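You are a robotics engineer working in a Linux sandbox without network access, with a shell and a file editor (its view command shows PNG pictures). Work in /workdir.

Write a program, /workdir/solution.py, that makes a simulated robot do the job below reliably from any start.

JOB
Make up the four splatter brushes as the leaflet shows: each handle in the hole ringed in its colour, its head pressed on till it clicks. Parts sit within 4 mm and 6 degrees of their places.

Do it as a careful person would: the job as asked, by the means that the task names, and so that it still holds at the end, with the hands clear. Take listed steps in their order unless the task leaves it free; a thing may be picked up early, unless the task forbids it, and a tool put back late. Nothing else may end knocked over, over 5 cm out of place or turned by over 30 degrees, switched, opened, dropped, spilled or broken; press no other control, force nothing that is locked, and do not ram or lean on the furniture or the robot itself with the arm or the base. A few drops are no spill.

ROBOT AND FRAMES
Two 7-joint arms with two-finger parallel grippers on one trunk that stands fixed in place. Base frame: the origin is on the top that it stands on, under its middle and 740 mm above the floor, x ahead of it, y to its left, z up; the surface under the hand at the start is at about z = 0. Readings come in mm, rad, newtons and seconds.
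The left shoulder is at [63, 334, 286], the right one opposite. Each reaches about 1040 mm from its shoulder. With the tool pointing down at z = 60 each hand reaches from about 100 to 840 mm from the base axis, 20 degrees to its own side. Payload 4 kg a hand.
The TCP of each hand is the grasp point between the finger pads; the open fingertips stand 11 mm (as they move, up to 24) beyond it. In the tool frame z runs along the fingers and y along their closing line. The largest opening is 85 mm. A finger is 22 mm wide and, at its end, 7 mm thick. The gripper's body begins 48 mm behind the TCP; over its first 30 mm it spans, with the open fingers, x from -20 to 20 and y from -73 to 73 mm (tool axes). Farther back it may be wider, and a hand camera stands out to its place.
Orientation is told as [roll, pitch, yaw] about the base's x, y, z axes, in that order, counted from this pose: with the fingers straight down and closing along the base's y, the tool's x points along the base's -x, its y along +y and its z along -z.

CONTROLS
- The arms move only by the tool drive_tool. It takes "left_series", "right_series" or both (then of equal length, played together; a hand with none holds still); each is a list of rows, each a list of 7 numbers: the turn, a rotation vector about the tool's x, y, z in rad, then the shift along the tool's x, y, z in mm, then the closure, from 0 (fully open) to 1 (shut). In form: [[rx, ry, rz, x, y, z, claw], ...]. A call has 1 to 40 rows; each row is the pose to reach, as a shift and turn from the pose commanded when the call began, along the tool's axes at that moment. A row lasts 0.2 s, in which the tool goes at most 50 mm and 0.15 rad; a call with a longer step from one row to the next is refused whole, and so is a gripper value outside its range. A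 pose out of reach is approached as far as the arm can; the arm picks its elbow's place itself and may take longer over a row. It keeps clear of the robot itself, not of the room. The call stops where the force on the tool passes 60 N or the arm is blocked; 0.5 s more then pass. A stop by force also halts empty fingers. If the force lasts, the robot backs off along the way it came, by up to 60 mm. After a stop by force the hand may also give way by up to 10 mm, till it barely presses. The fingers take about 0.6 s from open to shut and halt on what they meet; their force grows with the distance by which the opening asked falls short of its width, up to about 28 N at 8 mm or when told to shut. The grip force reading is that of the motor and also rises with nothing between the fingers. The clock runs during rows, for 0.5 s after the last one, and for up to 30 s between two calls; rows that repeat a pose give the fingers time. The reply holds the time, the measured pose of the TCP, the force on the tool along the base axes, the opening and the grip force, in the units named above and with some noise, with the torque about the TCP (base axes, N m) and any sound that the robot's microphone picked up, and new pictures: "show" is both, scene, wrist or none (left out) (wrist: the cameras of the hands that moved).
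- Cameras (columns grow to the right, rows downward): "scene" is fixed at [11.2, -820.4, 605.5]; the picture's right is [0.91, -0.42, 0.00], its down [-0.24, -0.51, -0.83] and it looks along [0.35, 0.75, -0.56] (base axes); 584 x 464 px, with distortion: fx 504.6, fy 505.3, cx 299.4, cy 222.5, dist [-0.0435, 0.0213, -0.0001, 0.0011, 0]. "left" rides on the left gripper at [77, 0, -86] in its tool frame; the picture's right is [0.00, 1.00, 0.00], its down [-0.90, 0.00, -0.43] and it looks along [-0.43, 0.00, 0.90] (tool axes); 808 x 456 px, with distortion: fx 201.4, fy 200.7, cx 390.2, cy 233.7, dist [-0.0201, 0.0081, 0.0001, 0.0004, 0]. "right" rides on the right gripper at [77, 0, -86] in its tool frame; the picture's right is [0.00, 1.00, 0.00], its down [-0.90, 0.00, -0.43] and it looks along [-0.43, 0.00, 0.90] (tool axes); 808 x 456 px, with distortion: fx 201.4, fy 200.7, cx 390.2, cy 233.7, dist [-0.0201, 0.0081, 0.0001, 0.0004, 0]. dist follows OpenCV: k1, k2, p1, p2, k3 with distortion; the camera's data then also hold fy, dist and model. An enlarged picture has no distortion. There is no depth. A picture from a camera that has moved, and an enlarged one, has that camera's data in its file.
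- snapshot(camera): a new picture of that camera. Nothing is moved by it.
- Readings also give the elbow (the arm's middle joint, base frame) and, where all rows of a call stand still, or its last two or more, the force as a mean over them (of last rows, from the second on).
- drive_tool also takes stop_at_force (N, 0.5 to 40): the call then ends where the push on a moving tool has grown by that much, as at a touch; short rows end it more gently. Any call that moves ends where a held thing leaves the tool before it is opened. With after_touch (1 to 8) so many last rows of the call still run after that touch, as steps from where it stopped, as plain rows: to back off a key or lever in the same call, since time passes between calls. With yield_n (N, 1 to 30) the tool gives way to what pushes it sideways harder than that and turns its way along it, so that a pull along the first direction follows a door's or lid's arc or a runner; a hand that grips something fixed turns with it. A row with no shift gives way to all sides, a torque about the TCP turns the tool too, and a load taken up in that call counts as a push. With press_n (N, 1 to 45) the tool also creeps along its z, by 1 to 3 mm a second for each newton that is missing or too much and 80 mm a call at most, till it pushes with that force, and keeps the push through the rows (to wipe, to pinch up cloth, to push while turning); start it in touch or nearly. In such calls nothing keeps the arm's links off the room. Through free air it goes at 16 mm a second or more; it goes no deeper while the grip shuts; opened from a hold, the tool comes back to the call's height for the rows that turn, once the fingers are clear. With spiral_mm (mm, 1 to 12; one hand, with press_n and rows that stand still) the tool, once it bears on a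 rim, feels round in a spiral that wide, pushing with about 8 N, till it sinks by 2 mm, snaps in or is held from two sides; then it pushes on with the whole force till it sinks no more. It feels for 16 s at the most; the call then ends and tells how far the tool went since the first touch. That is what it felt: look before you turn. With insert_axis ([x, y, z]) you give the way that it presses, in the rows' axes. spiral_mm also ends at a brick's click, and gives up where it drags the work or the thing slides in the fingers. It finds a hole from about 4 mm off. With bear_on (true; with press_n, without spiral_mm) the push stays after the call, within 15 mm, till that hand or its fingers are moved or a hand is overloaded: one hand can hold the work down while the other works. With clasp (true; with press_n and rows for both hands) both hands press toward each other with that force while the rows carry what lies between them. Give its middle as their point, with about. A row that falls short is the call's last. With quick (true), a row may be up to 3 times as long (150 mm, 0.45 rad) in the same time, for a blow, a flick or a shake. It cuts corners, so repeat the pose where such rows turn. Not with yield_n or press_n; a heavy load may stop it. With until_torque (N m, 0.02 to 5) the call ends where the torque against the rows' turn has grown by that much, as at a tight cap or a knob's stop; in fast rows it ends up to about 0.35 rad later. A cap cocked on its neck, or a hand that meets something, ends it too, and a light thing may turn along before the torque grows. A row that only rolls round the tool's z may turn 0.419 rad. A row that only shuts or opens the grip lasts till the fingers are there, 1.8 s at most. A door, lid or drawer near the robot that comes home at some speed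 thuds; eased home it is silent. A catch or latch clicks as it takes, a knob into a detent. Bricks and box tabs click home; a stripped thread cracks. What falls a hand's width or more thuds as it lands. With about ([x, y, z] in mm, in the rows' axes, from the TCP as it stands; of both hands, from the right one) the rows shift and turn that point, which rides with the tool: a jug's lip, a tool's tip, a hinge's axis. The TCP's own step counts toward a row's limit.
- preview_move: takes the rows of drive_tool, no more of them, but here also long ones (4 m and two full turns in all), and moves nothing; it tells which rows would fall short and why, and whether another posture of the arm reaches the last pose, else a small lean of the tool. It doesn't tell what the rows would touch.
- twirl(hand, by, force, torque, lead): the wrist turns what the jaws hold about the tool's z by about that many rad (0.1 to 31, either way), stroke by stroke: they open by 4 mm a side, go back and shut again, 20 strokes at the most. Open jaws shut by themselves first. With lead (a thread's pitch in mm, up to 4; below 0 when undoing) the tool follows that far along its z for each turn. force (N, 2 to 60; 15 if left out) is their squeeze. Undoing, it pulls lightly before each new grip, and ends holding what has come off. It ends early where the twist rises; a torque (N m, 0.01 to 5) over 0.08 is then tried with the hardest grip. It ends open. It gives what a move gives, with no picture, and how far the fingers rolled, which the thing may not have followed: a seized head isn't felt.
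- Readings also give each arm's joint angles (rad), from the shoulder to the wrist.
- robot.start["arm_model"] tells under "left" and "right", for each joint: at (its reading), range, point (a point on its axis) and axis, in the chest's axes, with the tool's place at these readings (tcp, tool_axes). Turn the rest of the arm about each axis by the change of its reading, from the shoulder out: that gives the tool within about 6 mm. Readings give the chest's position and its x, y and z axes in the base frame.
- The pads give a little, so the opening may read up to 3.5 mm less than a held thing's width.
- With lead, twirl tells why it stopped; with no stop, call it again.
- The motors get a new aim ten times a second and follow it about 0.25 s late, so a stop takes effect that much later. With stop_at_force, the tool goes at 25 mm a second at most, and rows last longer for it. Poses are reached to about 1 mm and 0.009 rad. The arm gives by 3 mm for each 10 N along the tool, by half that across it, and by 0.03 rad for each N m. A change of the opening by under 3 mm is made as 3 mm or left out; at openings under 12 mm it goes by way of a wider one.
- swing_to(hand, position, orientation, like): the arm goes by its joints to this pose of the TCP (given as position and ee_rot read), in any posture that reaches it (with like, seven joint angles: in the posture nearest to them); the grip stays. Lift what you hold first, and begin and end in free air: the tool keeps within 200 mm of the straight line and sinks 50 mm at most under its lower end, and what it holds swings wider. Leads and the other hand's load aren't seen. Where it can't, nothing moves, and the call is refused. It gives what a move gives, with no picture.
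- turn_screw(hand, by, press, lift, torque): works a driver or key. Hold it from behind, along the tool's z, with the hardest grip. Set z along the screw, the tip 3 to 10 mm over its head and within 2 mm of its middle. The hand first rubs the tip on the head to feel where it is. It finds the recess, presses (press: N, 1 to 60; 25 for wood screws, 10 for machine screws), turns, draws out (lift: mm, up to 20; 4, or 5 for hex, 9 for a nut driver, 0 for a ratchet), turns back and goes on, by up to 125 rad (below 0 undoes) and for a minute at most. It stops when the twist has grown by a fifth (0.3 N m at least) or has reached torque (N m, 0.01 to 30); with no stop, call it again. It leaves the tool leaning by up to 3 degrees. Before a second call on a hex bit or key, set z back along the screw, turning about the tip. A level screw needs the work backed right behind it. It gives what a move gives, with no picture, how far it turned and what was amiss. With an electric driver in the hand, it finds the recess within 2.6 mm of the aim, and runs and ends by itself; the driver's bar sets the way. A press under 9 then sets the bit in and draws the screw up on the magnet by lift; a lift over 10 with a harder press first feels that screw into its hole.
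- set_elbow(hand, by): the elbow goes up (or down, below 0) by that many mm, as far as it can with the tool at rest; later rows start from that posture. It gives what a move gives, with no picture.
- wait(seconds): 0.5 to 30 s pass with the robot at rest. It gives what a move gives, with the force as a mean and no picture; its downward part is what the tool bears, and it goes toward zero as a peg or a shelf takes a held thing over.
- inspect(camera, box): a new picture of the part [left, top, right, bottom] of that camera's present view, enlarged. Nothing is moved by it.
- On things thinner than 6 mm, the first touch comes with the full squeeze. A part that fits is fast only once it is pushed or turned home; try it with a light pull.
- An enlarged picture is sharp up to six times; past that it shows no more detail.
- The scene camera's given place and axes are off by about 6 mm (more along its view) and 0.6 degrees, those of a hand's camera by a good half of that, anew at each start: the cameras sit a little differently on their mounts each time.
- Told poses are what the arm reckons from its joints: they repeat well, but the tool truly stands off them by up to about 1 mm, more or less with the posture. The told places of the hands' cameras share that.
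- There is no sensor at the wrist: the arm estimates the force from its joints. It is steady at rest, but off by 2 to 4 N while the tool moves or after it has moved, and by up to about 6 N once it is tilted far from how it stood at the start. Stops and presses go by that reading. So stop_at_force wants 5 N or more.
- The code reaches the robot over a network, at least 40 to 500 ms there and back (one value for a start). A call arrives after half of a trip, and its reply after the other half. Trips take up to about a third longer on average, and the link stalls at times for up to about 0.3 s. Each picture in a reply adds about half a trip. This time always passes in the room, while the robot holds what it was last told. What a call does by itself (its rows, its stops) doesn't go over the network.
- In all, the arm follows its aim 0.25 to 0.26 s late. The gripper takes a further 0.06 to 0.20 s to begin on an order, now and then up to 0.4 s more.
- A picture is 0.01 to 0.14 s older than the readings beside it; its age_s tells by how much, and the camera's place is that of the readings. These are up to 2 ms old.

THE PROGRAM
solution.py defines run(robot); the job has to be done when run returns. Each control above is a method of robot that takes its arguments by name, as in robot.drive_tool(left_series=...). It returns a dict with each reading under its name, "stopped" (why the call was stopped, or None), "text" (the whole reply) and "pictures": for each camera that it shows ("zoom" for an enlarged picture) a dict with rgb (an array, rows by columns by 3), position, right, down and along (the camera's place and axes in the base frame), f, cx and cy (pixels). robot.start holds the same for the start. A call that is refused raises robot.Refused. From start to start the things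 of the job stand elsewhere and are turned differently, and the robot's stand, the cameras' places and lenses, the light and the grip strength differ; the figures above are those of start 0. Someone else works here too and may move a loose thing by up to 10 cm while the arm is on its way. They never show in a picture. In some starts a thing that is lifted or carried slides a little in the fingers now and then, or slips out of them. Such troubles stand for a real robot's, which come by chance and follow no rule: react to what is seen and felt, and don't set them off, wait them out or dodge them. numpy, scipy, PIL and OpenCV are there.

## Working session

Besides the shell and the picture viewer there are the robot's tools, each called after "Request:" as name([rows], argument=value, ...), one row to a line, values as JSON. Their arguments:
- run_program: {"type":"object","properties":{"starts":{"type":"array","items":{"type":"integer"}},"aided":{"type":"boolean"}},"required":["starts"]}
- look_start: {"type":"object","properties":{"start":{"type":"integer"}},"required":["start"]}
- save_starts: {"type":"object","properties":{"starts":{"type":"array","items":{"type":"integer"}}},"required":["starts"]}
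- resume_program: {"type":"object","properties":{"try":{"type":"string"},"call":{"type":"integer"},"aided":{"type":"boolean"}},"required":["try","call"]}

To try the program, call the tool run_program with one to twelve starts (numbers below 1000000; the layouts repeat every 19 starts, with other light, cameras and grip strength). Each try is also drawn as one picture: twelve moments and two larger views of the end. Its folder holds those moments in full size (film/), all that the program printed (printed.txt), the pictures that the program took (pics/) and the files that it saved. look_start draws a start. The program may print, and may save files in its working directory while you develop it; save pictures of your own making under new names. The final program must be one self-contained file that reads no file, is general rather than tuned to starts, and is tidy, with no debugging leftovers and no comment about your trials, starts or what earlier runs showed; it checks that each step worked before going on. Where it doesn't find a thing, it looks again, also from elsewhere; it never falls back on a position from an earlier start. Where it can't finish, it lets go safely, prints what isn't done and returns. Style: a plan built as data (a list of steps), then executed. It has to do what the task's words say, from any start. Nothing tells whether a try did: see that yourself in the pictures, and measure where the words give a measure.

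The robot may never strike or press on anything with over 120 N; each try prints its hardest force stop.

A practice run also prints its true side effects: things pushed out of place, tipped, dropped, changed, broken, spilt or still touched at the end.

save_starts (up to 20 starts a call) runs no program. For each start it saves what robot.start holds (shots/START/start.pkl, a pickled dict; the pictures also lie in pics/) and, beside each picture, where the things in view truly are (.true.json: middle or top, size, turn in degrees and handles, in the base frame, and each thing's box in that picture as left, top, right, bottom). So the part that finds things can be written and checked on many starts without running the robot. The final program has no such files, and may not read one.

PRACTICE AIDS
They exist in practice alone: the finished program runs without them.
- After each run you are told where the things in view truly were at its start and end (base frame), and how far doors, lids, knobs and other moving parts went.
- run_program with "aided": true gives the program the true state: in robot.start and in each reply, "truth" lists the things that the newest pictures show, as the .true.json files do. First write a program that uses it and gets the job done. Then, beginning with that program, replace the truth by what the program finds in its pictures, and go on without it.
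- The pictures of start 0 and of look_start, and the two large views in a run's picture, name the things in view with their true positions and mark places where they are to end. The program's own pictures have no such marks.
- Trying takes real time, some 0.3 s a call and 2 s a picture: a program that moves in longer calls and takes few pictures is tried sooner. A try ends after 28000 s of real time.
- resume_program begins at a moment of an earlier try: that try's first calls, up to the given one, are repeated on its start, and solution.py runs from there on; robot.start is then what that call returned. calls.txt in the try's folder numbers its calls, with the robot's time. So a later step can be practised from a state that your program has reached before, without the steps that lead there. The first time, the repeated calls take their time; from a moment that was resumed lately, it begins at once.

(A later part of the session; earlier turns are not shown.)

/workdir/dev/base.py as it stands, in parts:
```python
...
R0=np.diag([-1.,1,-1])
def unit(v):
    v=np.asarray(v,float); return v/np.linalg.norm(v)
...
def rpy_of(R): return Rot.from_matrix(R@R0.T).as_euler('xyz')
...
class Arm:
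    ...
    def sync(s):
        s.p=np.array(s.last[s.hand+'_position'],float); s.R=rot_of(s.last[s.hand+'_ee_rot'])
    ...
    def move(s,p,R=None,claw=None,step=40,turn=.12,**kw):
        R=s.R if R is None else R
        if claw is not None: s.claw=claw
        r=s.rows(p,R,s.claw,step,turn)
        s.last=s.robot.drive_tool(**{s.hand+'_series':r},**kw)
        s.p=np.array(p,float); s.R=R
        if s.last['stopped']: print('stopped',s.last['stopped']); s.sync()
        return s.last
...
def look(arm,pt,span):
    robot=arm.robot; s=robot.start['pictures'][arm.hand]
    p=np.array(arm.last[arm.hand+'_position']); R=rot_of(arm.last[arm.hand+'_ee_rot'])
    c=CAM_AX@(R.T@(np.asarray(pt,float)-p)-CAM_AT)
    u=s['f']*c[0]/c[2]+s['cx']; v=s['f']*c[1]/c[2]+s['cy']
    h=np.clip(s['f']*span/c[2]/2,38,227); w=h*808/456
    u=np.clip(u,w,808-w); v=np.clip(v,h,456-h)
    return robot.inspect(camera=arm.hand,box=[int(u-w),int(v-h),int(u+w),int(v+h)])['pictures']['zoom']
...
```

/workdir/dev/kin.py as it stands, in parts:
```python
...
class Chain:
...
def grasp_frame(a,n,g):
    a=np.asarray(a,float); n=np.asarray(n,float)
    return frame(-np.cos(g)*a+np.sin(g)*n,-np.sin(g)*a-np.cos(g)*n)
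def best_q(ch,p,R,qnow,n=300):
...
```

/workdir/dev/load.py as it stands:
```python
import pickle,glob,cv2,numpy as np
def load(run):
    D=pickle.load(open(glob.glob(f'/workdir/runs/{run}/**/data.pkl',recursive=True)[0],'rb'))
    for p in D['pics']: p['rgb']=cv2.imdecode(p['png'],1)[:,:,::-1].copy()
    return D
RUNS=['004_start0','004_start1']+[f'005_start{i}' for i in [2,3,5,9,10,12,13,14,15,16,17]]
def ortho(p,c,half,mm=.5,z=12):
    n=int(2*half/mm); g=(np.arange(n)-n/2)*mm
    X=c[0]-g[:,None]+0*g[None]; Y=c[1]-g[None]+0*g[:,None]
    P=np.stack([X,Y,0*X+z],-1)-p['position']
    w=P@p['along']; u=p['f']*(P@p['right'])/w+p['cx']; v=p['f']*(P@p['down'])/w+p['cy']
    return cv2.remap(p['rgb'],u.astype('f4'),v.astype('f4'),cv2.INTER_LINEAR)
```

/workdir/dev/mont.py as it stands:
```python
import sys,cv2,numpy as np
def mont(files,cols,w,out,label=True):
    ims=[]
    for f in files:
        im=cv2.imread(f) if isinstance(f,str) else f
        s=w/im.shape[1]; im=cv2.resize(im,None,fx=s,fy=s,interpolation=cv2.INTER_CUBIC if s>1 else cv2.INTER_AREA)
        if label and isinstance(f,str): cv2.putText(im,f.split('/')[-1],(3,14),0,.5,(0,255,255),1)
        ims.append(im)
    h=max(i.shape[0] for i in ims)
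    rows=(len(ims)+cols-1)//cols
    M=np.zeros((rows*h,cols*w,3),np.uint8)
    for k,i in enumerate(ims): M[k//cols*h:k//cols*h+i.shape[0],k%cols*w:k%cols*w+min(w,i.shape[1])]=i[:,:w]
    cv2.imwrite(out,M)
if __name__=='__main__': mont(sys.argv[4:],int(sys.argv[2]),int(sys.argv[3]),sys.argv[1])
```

Request:
run_program(starts=[4], aided=true)

```text
start 4: the program ran to its end; ended at 41 s after 17 calls; force stops 0; side effects: none; picture: runs/007_start4/film.png
truly, at the start (base frame, mm): brush stand middle [387.0, 33.0, 26.0], turned 39.0 degrees; red brush handle middle [385.0, 298.0, 25.0], turned 168.0 degrees; blue brush handle middle [284.0, 321.0, 25.0], turned 168.0 degrees; black brush handle middle [436.0, 287.0, 25.0], turned 168.0 degrees; yellow brush handle middle [335.0, 310.0, 25.0], turned 168.0 degrees; flat brush head middle [311.0, -187.0, 15.0], turned 10.0 degrees; stencil brush head middle [427.0, -163.0, 14.0], turned 73.0 degrees; fan brush head middle [439.0, -311.0, 15.0], turned -139.0 degrees; round brush head middle [383.0, -204.0, 15.0], turned 113.0 degrees; handle board middle [359.0, 304.0, 13.0], turned -102.0 degrees; brush leaflet middle [640.0, 27.0, 133.0], turned -89.0 degrees; brush head board middle [377.0, -243.0, 9.0], turned -101.0 degrees
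truly, at the end (base frame, mm): brush stand middle [387.0, 33.0, 26.0], turned 39.0 degrees; red brush handle middle [302.0, -37.0, 59.0], turned -44.0 degrees; blue brush handle middle [284.0, 321.0, 25.0], turned 168.0 degrees; black brush handle middle [437.0, 287.0, 25.0], turned 168.0 degrees; yellow brush handle middle [335.0, 310.0, 25.0], turned 168.0 degrees; flat brush head middle [311.0, -187.0, 15.0], turned 10.0 degrees; stencil brush head middle [427.0, -163.0, 14.0], turned 73.0 degrees; fan brush head middle [439.0, -311.0, 15.0], turned -139.0 degrees; round brush head middle [383.0, -204.0, 15.0], turned 113.0 degrees; brush leaflet middle [640.0, 27.0, 133.0], turned -89.0 degrees; brush head board middle [377.0, -243.0, 9.0], turned -101.0 degrees; handle board middle [360.0, 304.0, 13.0], turned -102.0 degrees
w's line, as far along as the tool got"]
open t 39.6 p [326.2, -14.1, 121.4] dp [0. 0. 0.] dR [ 0.44 -0.18 -0.06] F [-1.6, 2.4, -2.1] w 33.5 0.1 q [0.356, 0.696, -0.063, 1.902, -0.897, 0.997, -0.654] el [314.0, 241.1, 609.0] None
[{'name': 'red brush handle', 'centre': [302.0, -37.0, 59.0], 'size': [14.0, 14.0, 107.0], 'yaw': -44.0, 'tilt': 90, 'foot_top_z': [51.0, 67.0]}]
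{'stopped': None, 'text': 'left hand would fall short: row 3 (row 3: joint 6 at its end (1 is at the shoulder); short by 528.0 mm and 1.326 rad; no clear posture reaches the last pose from here)', 'left hand would fall short': 'row 3 (row 3: joint 6 at its end (1 is at the shoulder); short by 528.0 mm and 1.326 rad; no clear posture reaches the last pose from here)', 'truth': [{'name': 'brush stand', 'centre': [387.0, 33.0, 26.0], 'size': [240.0, 84.0, 52.0], 'yaw': 39.0, 'tilt': 0, 'foot_top_z': [0.0, 52.0]}, {'name': 'red brush handle', 'centre': [302.0, -37.0, 59.0], 'size': [14.0, 14.0, 107.0], 'yaw': -44.0, 'tilt': 90, 'foot_top_z': [51.0, 67.0]}, {'name': 'blue brush handle', 'centre': [284.0, 321.0, 25.0], 'size': [14.0, 14.0, 107.0], 'yaw': 168.0, 'tilt': 90, 'foot_top_z': [17.0, 33.0]}, {'name': 'black brush handle', 'centre': [437.0, 287.0, 25.0], 'size': [14.0, 14.0, 107.0], 'yaw': 168.0, 'tilt': 90, 'foot_top_z': [17.0, 33.0]}, {'name': 'yellow brush handle', 'centre': [335.0, 310.0, 25.0], 'size': [14.0, 14.0, 107.0], 'yaw': 168.0, 'tilt': 90, 'foot_top_z': [17.0, 33.0]}, {'name': 'flat brush head', 'centre': [311.0, -187.0, 15.0], 'size': [19.0, 18.0, 56.0], 'yaw': 10.0, 'tilt': 102, 'foot_top_z': [0.0, 29.0]}, {'name': 'stencil brush head', 'centre': [427.0, -163.0, 14.0], 'size': [18.0, 18.0, 52.0], 'yaw': 73.0, 'tilt': 80, 'foot_top_z': [0.0, 27.0]}, {'name': 'fan brush head', 'centre': [439.0, -311.0, 15.0], 'size': [35.0, 18.0, 56.0], 'yaw': -139.0, 'tilt': 96, 'foot_top_z': [-1.0, 32.0]}, {'name': 'round brush head', 'centre': [383.0, -204.0, 15.0], 'size': [18.0, 18.0, 59.0], 'yaw': 113.0, 'tilt': 99, 'foot_top_z': [1.0, 29.0]}, {'name': 'brush leaflet', 'centre': [640.0, 27.0, 133.0], 'size': [420.0, 193.0, 265.0], 'yaw': -89.0, 'tilt': 0, 'foot_top_z':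 [0.0, 265.0]}, {'name': 'brush head board', 'centre': [377.0, -243.0, 9.0], 'size': [150.0, 170.0, 17.0], 'yaw': -101.0, 'tilt': 0, 'foot_top_z': [0.0, 17.0]}, {'name': 'handle board', 'centre': [360.0, 304.0, 13.0], 'size': [160.0, 220.0, 25.0], 'yaw': -102.0, 'tilt': 0, 'foot_top_z': [0.0, 25.0]}], 'pictures': {}}
```

```bash
cd /workdir; R=runs/007_start4; cut -c1-400 $R/printed.txt | tail -n +8 | head -8; ls $R/pics/*.png | tail -n +4; python3 dev/mont.py view/a.png 3 600 $(ls $R/pics/*.png | tail -n +4)
```

```text
   >> []
up t 28.3 p [381.3, 282.4, 183.1] dp [-0.42 -0.17  0.32] dR [-0.06  0.1   0.21] F [1.2, -0.5, -2.7] w 13.9 24.0 q [0.738, 0.489, -0.023, 2.03, 0.709, 1.21, -2.585] el [210.2, 201.1, 657.0] None
want [ 0.38  0.52 -0.02  1.83 -0.83  1.18 -0.85] [255.61 257.09 651.28]
swung t 35.5 p [326.3, -13.9, 211.1] dp [-0.09 -0.26 -0.18] dR [-0.12 -0.01 -0.02] F [0.4, 2.3, -1.5] w 13.9 23.6 q [0.374, 0.52, -0.035, 1.834, -0.822, 1.173, -0.846] el [257.1, 259.0, 650.8] None
fk err [-0.37 -0.09 -0.02]
pre t 36.5 p [325.8, -13.8, 131.3] dp [-0.59 -0.16  0.02] dR [-0.21  0.06 -0.02] F [-1.2, 0.2, -3.1] w 13.9 23.9 q [0.356, 0.677, -0.061, 1.899, -0.89, 1.018, -0.67] el [309.1, 243.0, 613.8] None
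stopped stopped in row 4 (left hand): the force on the tool changed by as much as was asked; the commanded pose now lies on the row's line, as far along as the tool got
in t 38.3 p [326.2, -14.1, 121.4] dp [0. 0. 0.] dR [0. 0. 0.] F [-1.9, 1.5, -1.3] w 13.9 24.1 q [0.349, 0.7, -0.068, 1.904, -0.902, 1.0, -0.642] el [316.0, 241.9, 608.0] stopped in row 4 (left hand): the force on the tool changed by as much as was asked; the commanded pose now lies on the row's line, as far along as the tool got
runs/007_start4/pics/005_zoom.png
runs/007_start4/pics/007_zoom.png
runs/007_start4/pics/011_zoom.png
runs/007_start4/pics/014_left.png
runs/007_start4/pics/014_scene.png
runs/007_start4/pics/015_zoom.png
runs/007_start4/pics/016_left.png
runs/007_start4/pics/016_scene.png
runs/007_start4/pics/018_left.png
runs/007_start4/pics/018_scene.png
runs/007_start4/pics/019_zoom.png
```

View /workdir/view/a.png

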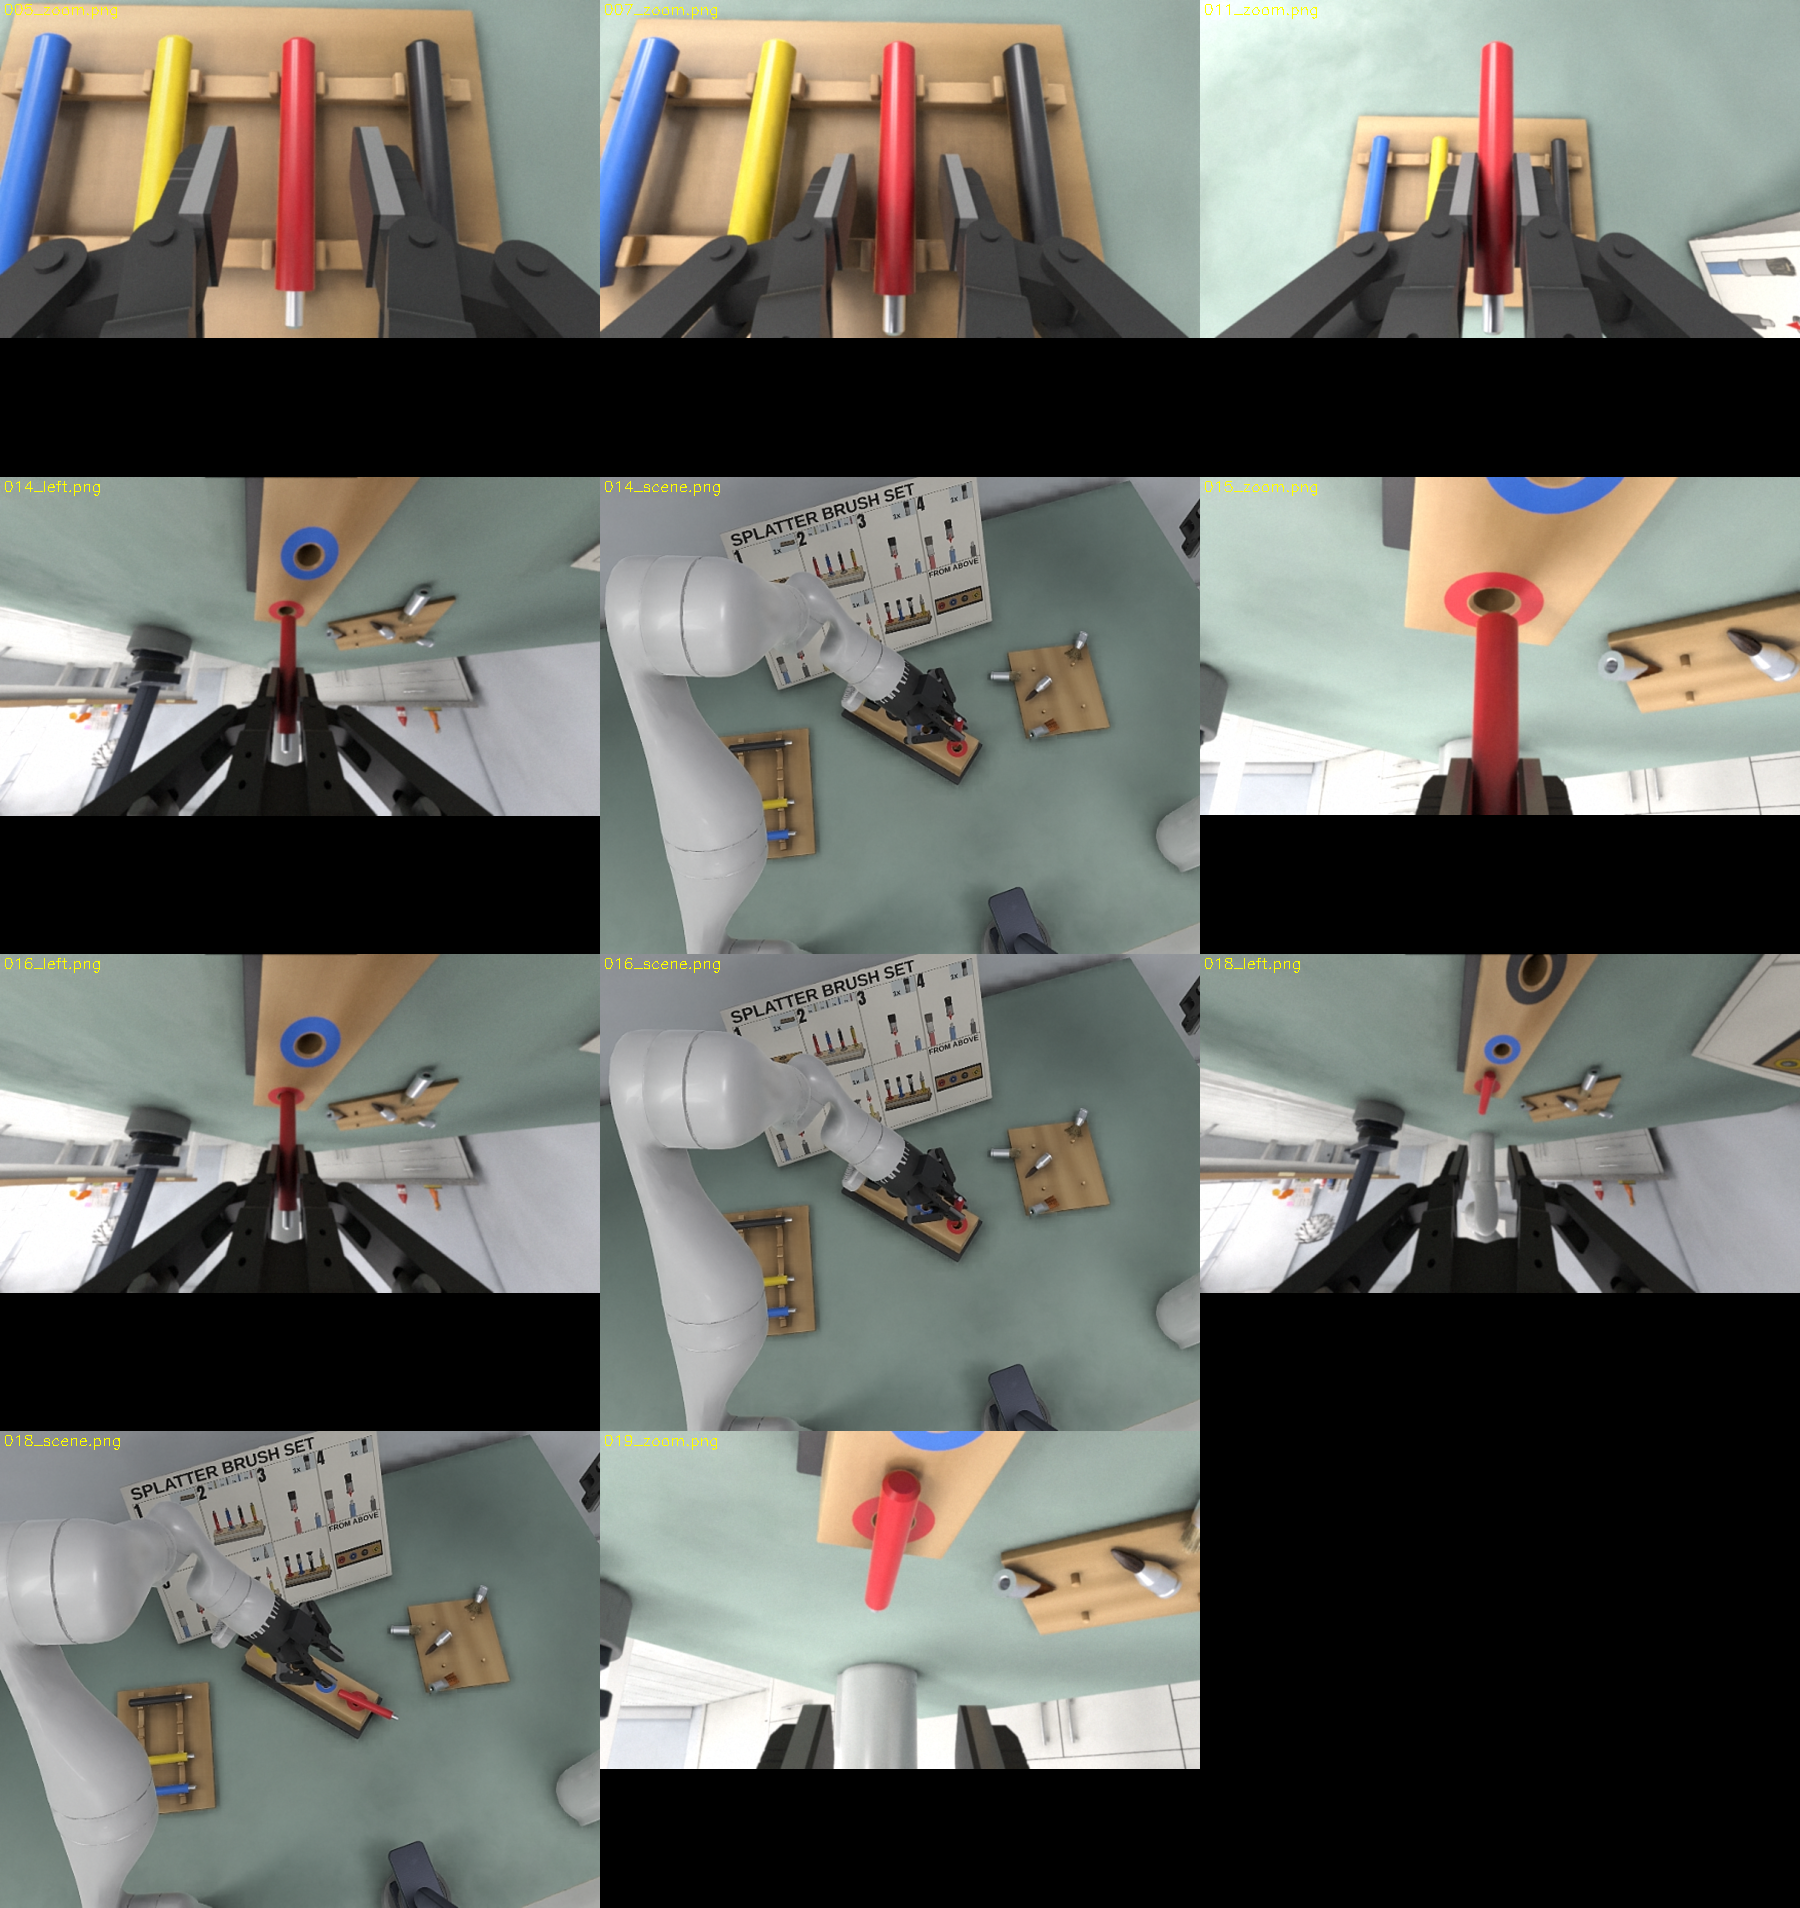

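```bash
cd /workdir; cat > dev/m1.py <<'EOF'
import sys; sys.path.insert(0,'dev')
from load import *; from mont import mont
def orth(p,c,yaw,hx,hy,mm,z):
    u=np.arange(-hx,hx+1e-6,mm); v=np.arange(-hy,hy+1e-6,mm); U,V=np.meshgrid(u,v)
    d=np.array([np.cos(yaw),np.sin(yaw)]); 
    P=np.stack([c[0]+U*d[0]+V*d[1],c[1]+U*d[1]-V*d[0],0*U+z],-1)-p['position']
    w=P@p['along']; uu=p['f']*(P@p['right'])/w+p['cx']; vv=p['f']*(P@p['down'])/w+p['cy']
    return cv2.remap(p['rgb'],uu.astype('f4'),vv.astype('f4'),cv2.INTER_LINEAR)
def grid(im,hx,hy,mm):
    im=im[:,:,::-1].copy()
    for x in range(-(hx//10)*10,hx+1,10):
        k=int((x+hx)/mm); cv2.line(im,(k,0),(k,8),(0,0,0),1); cv2.putText(im,str(x),(k-8,20),0,.35,(0,0,0),1)
    for x in range(-(hy//10)*10,hy+1,10):
        k=int((x+hy)/mm); cv2.line(im,(0,k),(8,k),(0,0,0),1); cv2.putText(im,str(x),(10,k+3),0,.35,(0,0,0),1)
    return im
if __name__=='__main__':
    A=[];B=[];C=[];E=[]
    for r in RUNS:
        D=load(r); T=D['truth']; P={p['tag']:p for p in D['pics']}
        s=T['brush stand']; A.append(orth(P['stand'],s['centre'],np.radians(s['yaw']),130,50,.2,52))
        s=T['handle board']; B.append(orth(P['rack'],s['centre'],np.radians(s['yaw']),90,120,.25,25))
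        s=T['brush head board']; C.append(orth(P['board'],s['centre'],np.radians(s['yaw']),90,120,.3,17))
    A=np.median(A,0).astype('u1'); B=np.median(B,0).astype('u1'); C=np.median(C,0).astype('u1')
    M=np.zeros((501+961,1330,3),'u1'); M[:501,:1301]=grid(A,130,50,.2); M[501:,:721]=grid(B,90,120,.25); M[501:501+801,725:725+601]=grid(C,90,120,.3)
    cv2.imwrite('view/a.png',M)
EOF
python3 dev/m1.py
```

```text
(no output)
```

View /workdir/view/a.png

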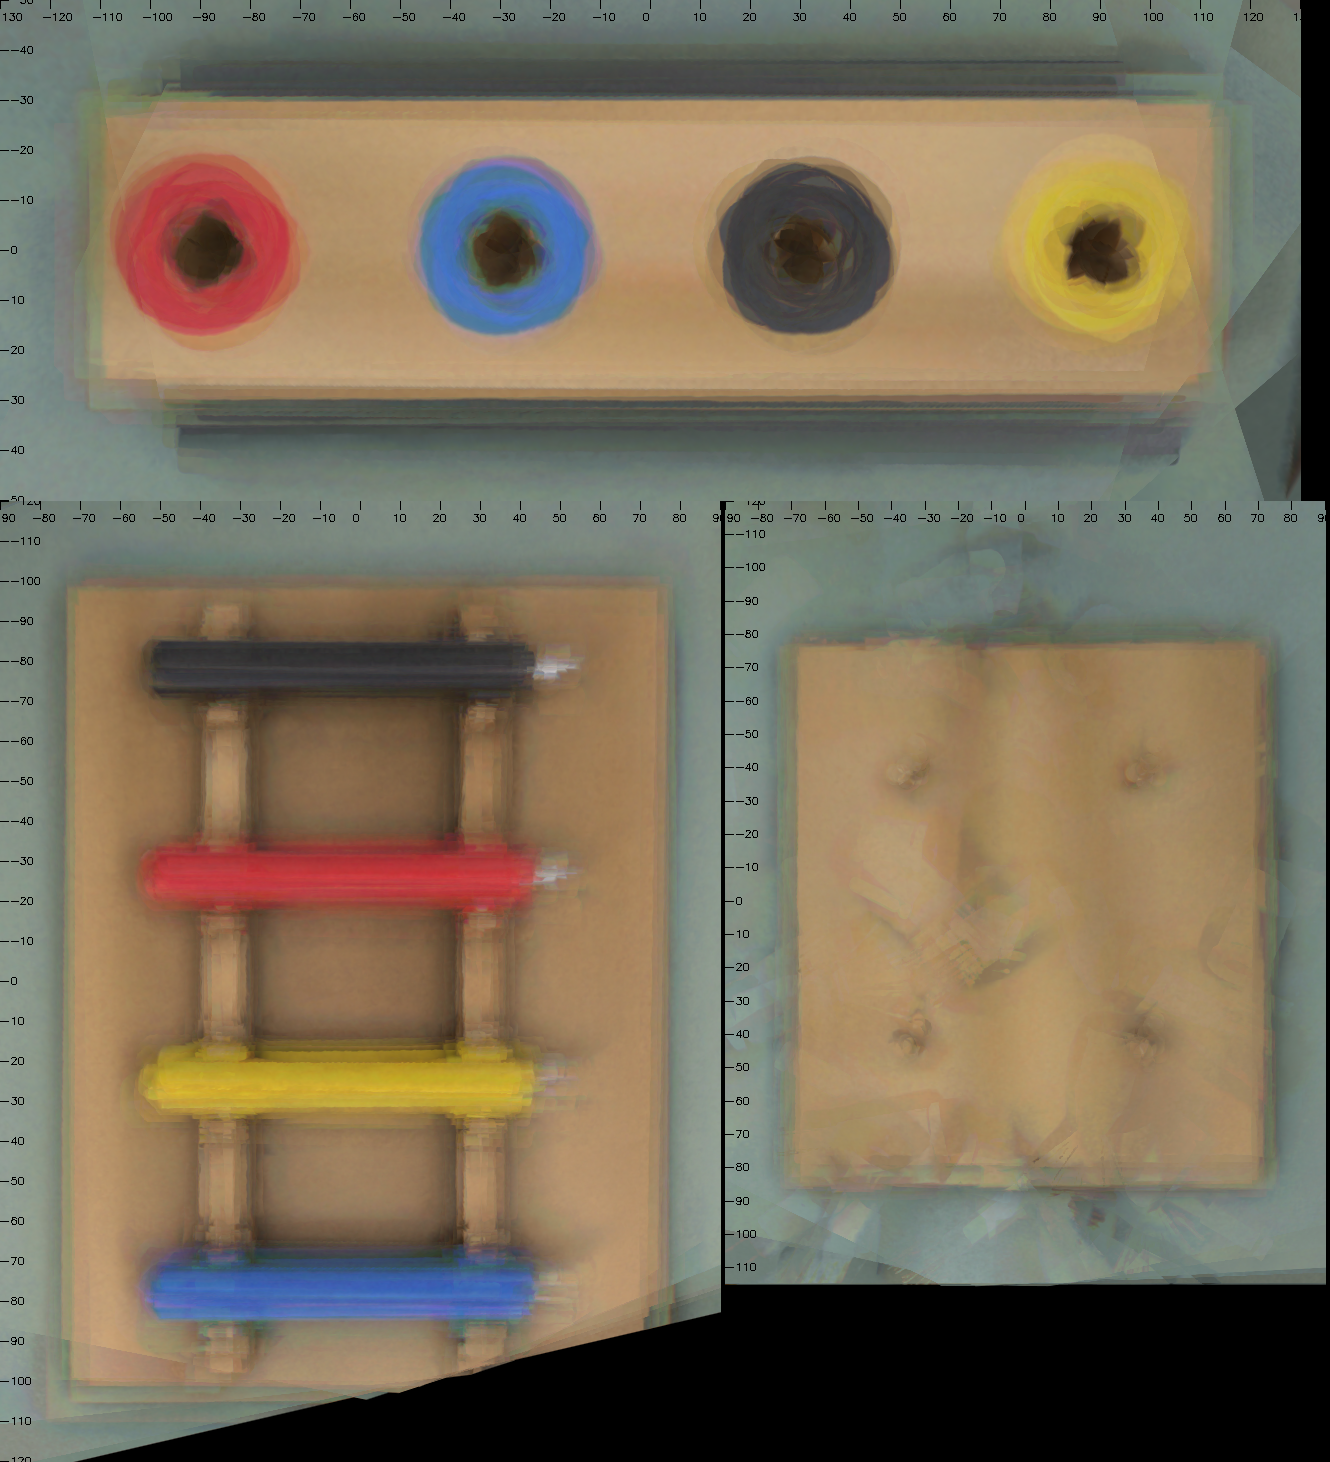

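```bash
cd /workdir; cat > dev/exp.py <<'EOF'
np.set_printoptions(precision=2,suppress=True,linewidth=150)
Z=np.array([0,0,1.])
def show(a,tag):
    r=a.last;h=a.hand
    print(tag,'t',r['t'],'p',r[h+'_position'],'dp',np.array(r[h+'_position'])-a.p,'F',r[h+'_ft_force'],'w',r[h+'_grip_width'],r[h+'_gripper_force'],[l[:250] for l in r['text'].split('\n') if not l.startswith(('left_','right_','chest','t:','truth','left joints','right joints'))])
def swing(a,p,R):
    q=best_q(a.ch,p,R,np.array(a.last[a.hand+'_joint angles']))
    a.last=a.robot.swing_to(hand=a.hand,position=[*map(float,p)],orientation=[*map(float,rpy_of(R))],like=[*map(float,q)])
    a.p=np.array(p,float);a.R=R
def tr(a,n): print('  truth',[(t['centre'],t['yaw'],t['tilt']) for t in a.last['truth'] if n in t['name']])
EOF
cat dev/base.py dev/kin.py dev/exp.py > solution.py; cat >> solution.py <<'EOF'
def run(robot):
    T={t['name']:t for t in robot.start['truth']}
    L=Arm(robot,'left'); Rr=Arm(robot,'right')
    for a in (L,Rr): a.ch=Chain(robot.start,a.hand)
    Rr.move([380,-400,360],R0)
    h=T['yellow brush handle']; y=np.radians(h['yaw']+90); a=np.array([np.cos(y),np.sin(y),0])
    g=np.radians(45)
    R=grasp_frame(a,-Z,g); c=np.array(h['centre'])
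    gp=c+a*4; p=gp-R[:,2]*12
    swing(L,p+Z*200,R)
    L.move(p+Z*50,claw=.65)
    L.move(p,step=15,stop_at_force=10); show(L,'at')
    L.move(p,claw=1); show(L,'shut')
    L.move(p+Z*150,step=25)
    s=T['brush stand']; y=np.radians(s['yaw']); d=np.array([np.cos(y),np.sin(y),0]); hole=np.array(s['centre'])+Z*26+d*90
    n=unit([.3,-.9,0]); R2=grasp_frame(Z,n,g); p2=hole+Z*(53.5+4+10)-R2[:,2]*12
    swing(L,p2+Z*80,R2)
    L.move(p2,show='both'); show(L,'pre'); look(L,hole+Z*20,110)
    L.move(p2-Z*60,step=5,stop_at_force=10,show='both'); show(L,'in'); tr(L,'yellow')
    L.sync(); L.move(L.p,claw=.6); show(L,'open'); L.move(L.p-L.R[:,2]*60,show='both'); look(L,hole+Z*40,130); tr(L,'yellow')
    L.move(L.p+Z*100); swing(L,[350,400,330],R0)
    h=T['round brush head']; y=np.radians(h['yaw']); e=np.radians(90-h['tilt']); a=np.array([np.cos(y)*np.cos(e),np.sin(y)*np.cos(e),np.sin(e)])
    base=np.array(h['centre'])-a*29.5
    g=np.radians(60); n=unit(-Z+a*a[2]); R=grasp_frame(a,n,g); p=base+a*13-R[:,2]*14
    swing(Rr,p+Z*200,R)
    Rr.move(p+Z*50,claw=.62); look(Rr,base+a*25,90)
    Rr.move(p,step=10,stop_at_force=8); show(Rr,'at'); look(Rr,base+a*25,90)
    Rr.move(Rr.p,claw=1); show(Rr,'shut'); look(Rr,base+a*25,90)
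    Rr.move(p+Z*200,step=25,show='both'); show(Rr,'up'); look(Rr,base+a*25+Z*200,90); tr(Rr,'round')
    R2=grasp_frame(Z,unit([.2,1,0]),g); top=np.array([*hole[:2],119]); p2=top+Z*(13+10)-R2[:,2]*14
    swing(Rr,p2+Z*80,R2)
    Rr.move(p2,show='both'); show(Rr,'pre'); look(Rr,top+Z*10,70); tr(Rr,'round')
    for k in range(3):
        Rr.move(Rr.p-Z*25,step=3,stop_at_force=[6,15,25][k],show='both'); show(Rr,'in'); tr(Rr,'round'); look(Rr,top+Z*10,70)
    Rr.sync(); Rr.move(Rr.p,claw=.6); show(Rr,'open'); Rr.move(Rr.p-Rr.R[:,2]*40,show='both'); look(Rr,top,130); tr(Rr,'round'); tr(Rr,'yellow')
EOF
```

```text
(no output)
```

Request:
run_program(starts=[4], aided=true)

```text
start 4: the program ran to its end; ended at 94 s after 36 calls; force stops 0; side effects: none; picture: runs/008_start4/film.png
truly, at the start (base frame, mm): brush stand middle [387.0, 33.0, 26.0], turned 39.0 degrees; red brush handle middle [385.0, 298.0, 25.0], turned 168.0 degrees; blue brush handle middle [284.0, 321.0, 25.0], turned 168.0 degrees; black brush handle middle [436.0, 287.0, 25.0], turned 168.0 degrees; yellow brush handle middle [335.0, 310.0, 25.0], turned 168.0 degrees; flat brush head middle [311.0, -187.0, 15.0], turned 10.0 degrees; stencil brush head middle [427.0, -163.0, 14.0], turned 73.0 degrees; fan brush head middle [439.0, -311.0, 15.0], turned -139.0 degrees; round brush head middle [383.0, -204.0, 15.0], turned 113.0 degrees; handle board middle [359.0, 304.0, 13.0], turned -102.0 degrees; brush leaflet middle [640.0, 27.0, 133.0], turned -89.0 degrees; brush head board middle [377.0, -243.0, 9.0], turned -101.0 degrees
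truly, at the end (base frame, mm): brush stand middle [387.0, 33.0, 26.0], turned 39.0 degrees; red brush handle middle [386.0, 298.0, 25.0], turned 168.0 degrees; blue brush handle middle [284.0, 321.0, 25.0], turned 168.0 degrees; black brush handle middle [436.0, 287.0, 25.0], turned 168.0 degrees; yellow brush handle middle [458.0, 89.0, 74.0], turned -78.0 degrees; flat brush head middle [311.0, -187.0, 15.0], turned 10.0 degrees; stencil brush head middle [427.0, -163.0, 14.0], turned 73.0 degrees; fan brush head middle [439.0, -311.0, 15.0], turned -139.0 degrees; round brush head middle [447.0, 148.0, 7.0], turned 82.0 degrees; brush leaflet middle [640.0, 27.0, 133.0], turned -89.0 degrees; handle board middle [360.0, 304.0, 13.0], turned -102.0 degrees; brush head board middle [377.0, -243.0, 9.0], turned -101.0 degrees
asked; the commanded pose now lies on the row's line, as far along as the tool got
in t 40.0 p [454.6, 97.3, 84.9] dp [0. 0. 0.] F [-1.6, 1.6, -0.5] w 13.9 24.5 ["stopped in row 12 (left hand): the force on the tool changed by as much as was asked; the commanded pose now lies on the row's line, as far along as the tool got"]
  truth [([457.0, 89.0, 74.0], -77.0, 0)]
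open t 41.2 p [454.6, 97.5, 84.8] dp [ 0.   0.2 -0.1] F [-1.6, 1.8, -0.9] w 33.5 0.2 []
  truth [([457.0, 90.0, 74.0], -77.0, 0)]
stopped stopped in row 5 (right hand): the force on the tool changed by as much as was asked; the commanded pose now lies on the row's line, as far along as the tool got
at t 69.8 p [386.3, -210.8, 32.9] dp [0. 0. 0.] F [-3.8, -2.1, 1.0] w 32.5 0.5 ["stopped in row 5 (right hand): the force on the tool changed by as much as was asked; the commanded pose now lies on the row's line, as far along as the tool got"]
shut t 71.1 p [386.3, -210.8, 33.8] dp [0.  0.  0.9] F [-3.1, -2.5, 1.9] w 18.3 23.6 []
up t 73.5 p [384.0, -210.5, 229.1] dp [-1.93  0.39  0.64] F [-2.6, -1.8, -1.8] w 18.3 23.5 []
  truth [([380.0, -204.0, 211.0], 115.0, 97)]
pre t 83.8 p [454.9, 77.2, 148.2] dp [ 0.33 -0.55 -0.8 ] F [3.3, 0.4, -1.6] w 18.3 23.3 []
  truth [([458.0, 94.0, 159.0], -102.0, 2)]
stopped stopped in row 4 (right hand): the force on the tool changed by as much as was asked; the commanded pose now lies on the row's line, as far along as the tool got
in t 85.5 p [454.9, 78.2, 145.6] dp [0. 0. 0.] F [2.9, 1.1, -0.1] w 18.3 23.7 ["stopped in row 4 (right hand): the force on the tool changed by as much as was asked; the commanded pose now lies on the row's line, as far along as the tool got"]
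  truth [([458.0, 95.0, 157.0], -101.0, 1)]
stopped stopped in row 9 (right hand): the force on the tool changed by as much as was asked; the commanded pose now lies on the row's line, as far along as the tool got
in t 88.2 p [456.5, 79.9, 137.1] dp [0. 0. 0.] F [3.1, 1.4, -2.2] w 17.1 23.7 ["stopped in row 9 (right hand): the force on the tool changed by as much as was asked; the commanded pose now lies on the row's line, as far along as the tool got"]
  truth [([464.0, 117.0, 142.0], -135.0, 51)]
in t 90.9 p [458.3, 83.4, 123.6] dp [ 1.8  3.5 11.5] F [3.1, 2.2, 16.1] w 17.1 23.9 []
  truth [([465.0, 120.0, 130.0], -135.0, 50)]
open t 92.8 p [458.4, 83.3, 123.3] dp [ 0.1 -0.1 -0.3] F [3.1, 2.1, -0.8] w 34.4 0.1 []
  truth [([447.0, 148.0, 7.0], 82.0, 99)]
  truth [([458.0, 89.0, 74.0], -78.0, 0)]
```

```bash
cd /workdir; R=$(ls -d runs/* | tail -1); cut -c1-400 $R/printed.txt | grep -v ^stopped; python3 dev/mont.py view/a.png 3 600 $(ls $R/pics/*zoom.png)
```

```text
at t 25.4 p [332.4, 298.2, 33.3] dp [-0.    0.41 -0.19] F [1.2, -1.0, -1.8] w 29.4 0.0 []
shut t 26.6 p [332.2, 298.2, 33.3] dp [-0.2   0.41 -0.19] F [0.7, -1.1, -1.4] w 13.9 23.8 []
pre t 36.7 p [454.0, 97.8, 127.7] dp [-0.26  0.11 -0.29] F [-0.3, -0.5, 0.7] w 13.9 23.8 []
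in t 40.0 p [454.6, 97.3, 84.9] dp [0. 0. 0.] F [-1.6, 1.6, -0.5] w 13.9 24.5 ["stopped in row 12 (left hand): the force on the tool changed by as much as was asked; the commanded pose now lies on the row's line, as far along as the tool got"]
  truth [([457.0, 89.0, 74.0], -77.0, 0)]
open t 41.2 p [454.6, 97.5, 84.8] dp [ 0.   0.2 -0.1] F [-1.6, 1.8, -0.9] w 33.5 0.2 []
  truth [([457.0, 90.0, 74.0], -77.0, 0)]
at t 69.8 p [386.3, -210.8, 32.9] dp [0. 0. 0.] F [-3.8, -2.1, 1.0] w 32.5 0.5 ["stopped in row 5 (right hand): the force on the tool changed by as much as was asked; the commanded pose now lies on the row's line, as far along as the tool got"]
shut t 71.1 p [386.3, -210.8, 33.8] dp [0.  0.  0.9] F [-3.1, -2.5, 1.9] w 18.3 23.6 []
up t 73.5 p [384.0, -210.5, 229.1] dp [-1.93  0.39  0.64] F [-2.6, -1.8, -1.8] w 18.3 23.5 []
  truth [([380.0, -204.0, 211.0], 115.0, 97)]
pre t 83.8 p [454.9, 77.2, 148.2] dp [ 0.33 -0.55 -0.8 ] F [3.3, 0.4, -1.6] w 18.3 23.3 []
  truth [([458.0, 94.0, 159.0], -102.0, 2)]
in t 85.5 p [454.9, 78.2, 145.6] dp [0. 0. 0.] F [2.9, 1.1, -0.1] w 18.3 23.7 ["stopped in row 4 (right hand): the force on the tool changed by as much as was asked; the commanded pose now lies on the row's line, as far along as the tool got"]
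  truth [([458.0, 95.0, 157.0], -101.0, 1)]
in t 88.2 p [456.5, 79.9, 137.1] dp [0. 0. 0.] F [3.1, 1.4, -2.2] w 17.1 23.7 ["stopped in row 9 (right hand): the force on the tool changed by as much as was asked; the commanded pose now lies on the row's line, as far along as the tool got"]
  truth [([464.0, 117.0, 142.0], -135.0, 51)]
in t 90.9 p [458.3, 83.4, 123.6] dp [ 1.8  3.5 11.5] F [3.1, 2.2, 16.1] w 17.1 23.9 []
  truth [([465.0, 120.0, 130.0], -135.0, 50)]
open t 92.8 p [458.4, 83.3, 123.3] dp [ 0.1 -0.1 -0.3] F [3.1, 2.1, -0.8] w 34.4 0.1 []
  truth [([447.0, 148.0, 7.0], 82.0, 99)]
  truth [([458.0, 89.0, 74.0], -78.0, 0)]
```

View /workdir/view/a.png

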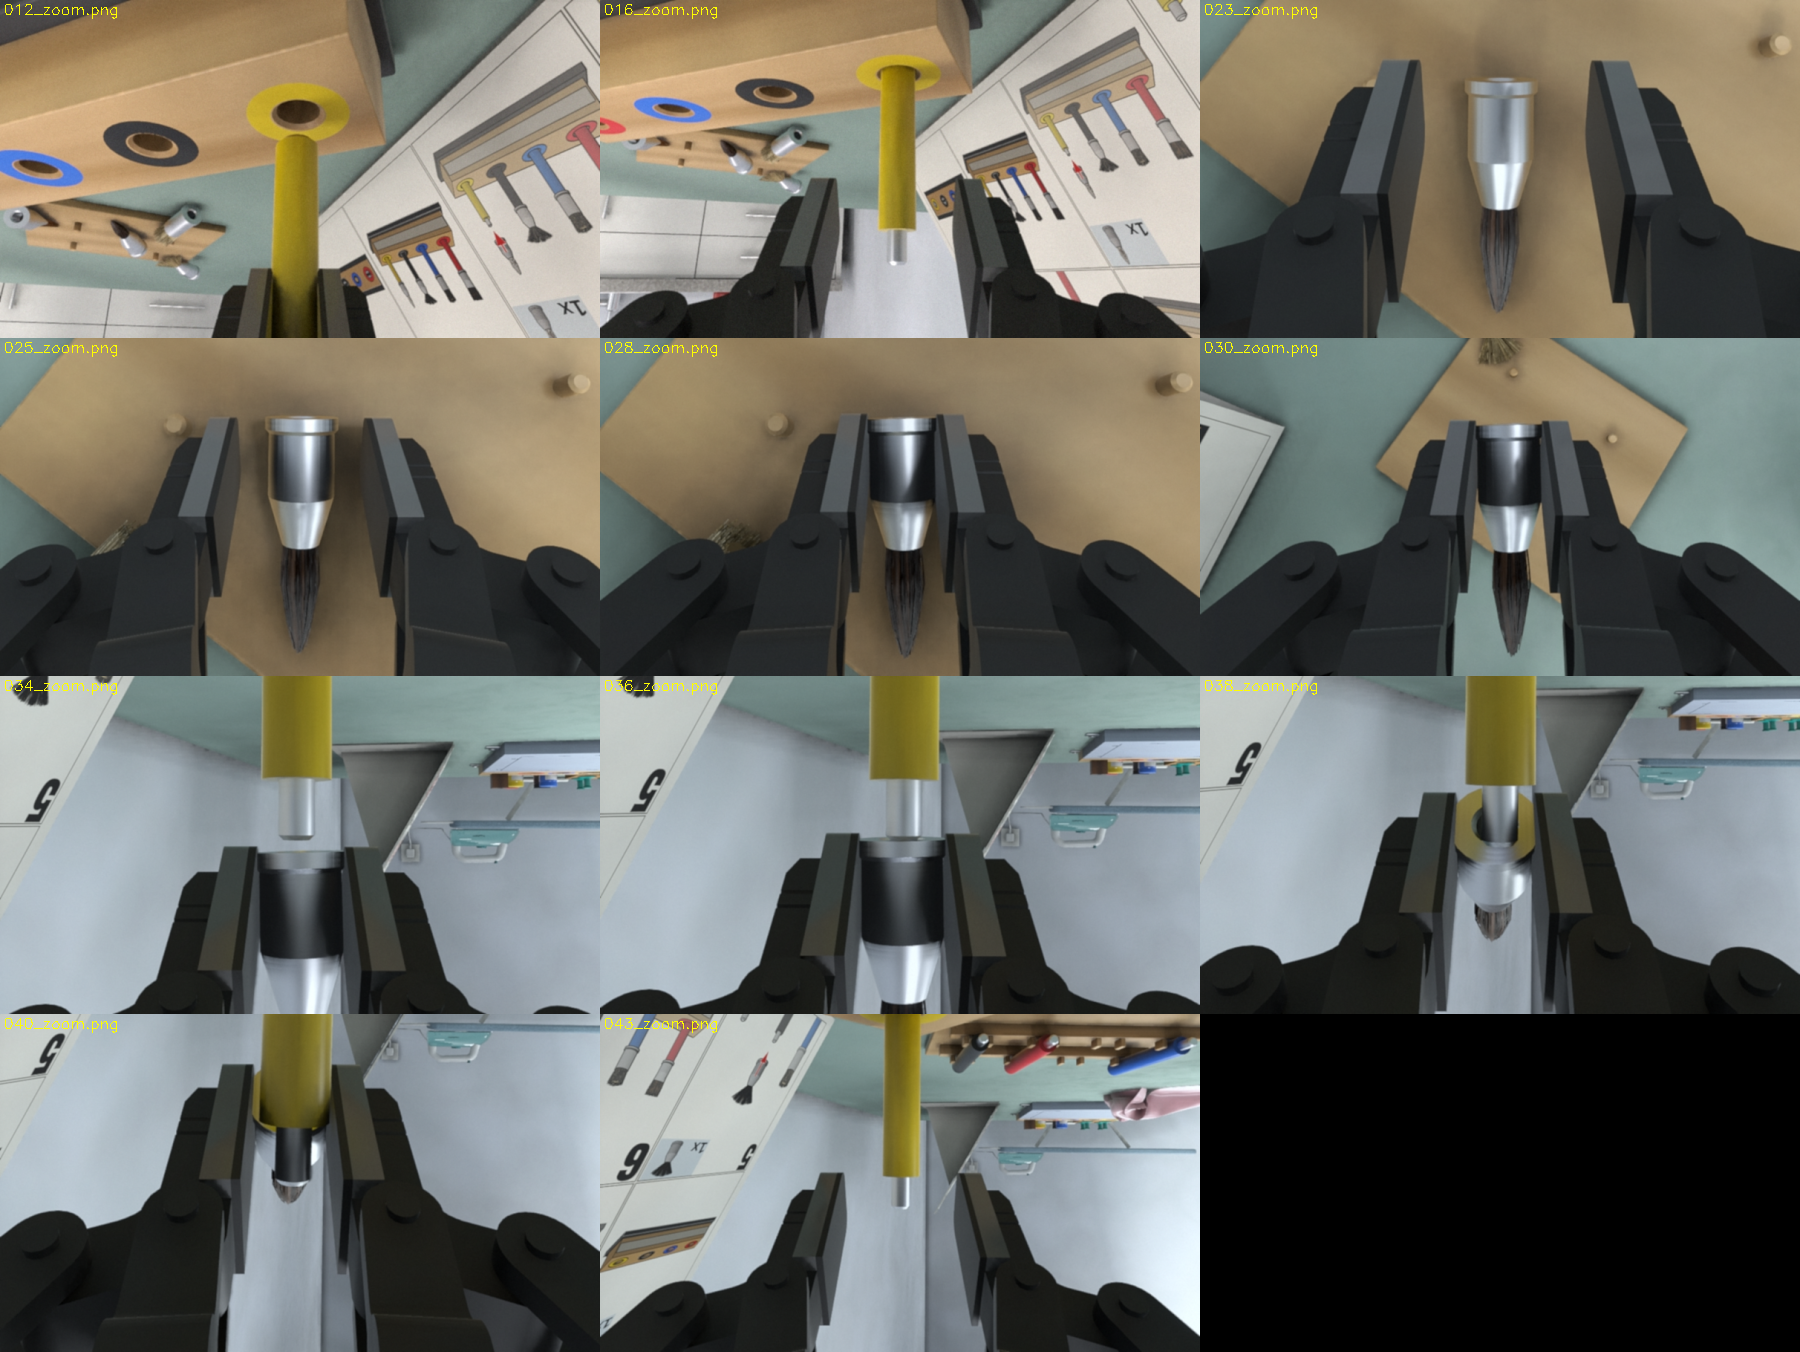

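```bash
cd /workdir; python3 -c "
import sys; sys.path.insert(0,'dev')
from load import *; from mont import mont
ims=[]
for r,n,k in [('005_start13','flat',0),('005_start3','flat',0),('005_start3','flat',1),('005_start10','stencil',0),('005_start17','fan',0),('005_start17','fan',1),('004_start1','round',0),('005_start17','stencil',0),('005_start14','fan',0)]:
    D=load(r); p=[p for p in D['pics'] if p['tag']==n][k]
    ims.append(p['rgb'][38:418,214:594,::-1].copy())
mont(ims,3,600,'view/a.png')
"
```

```text
(no output)
```

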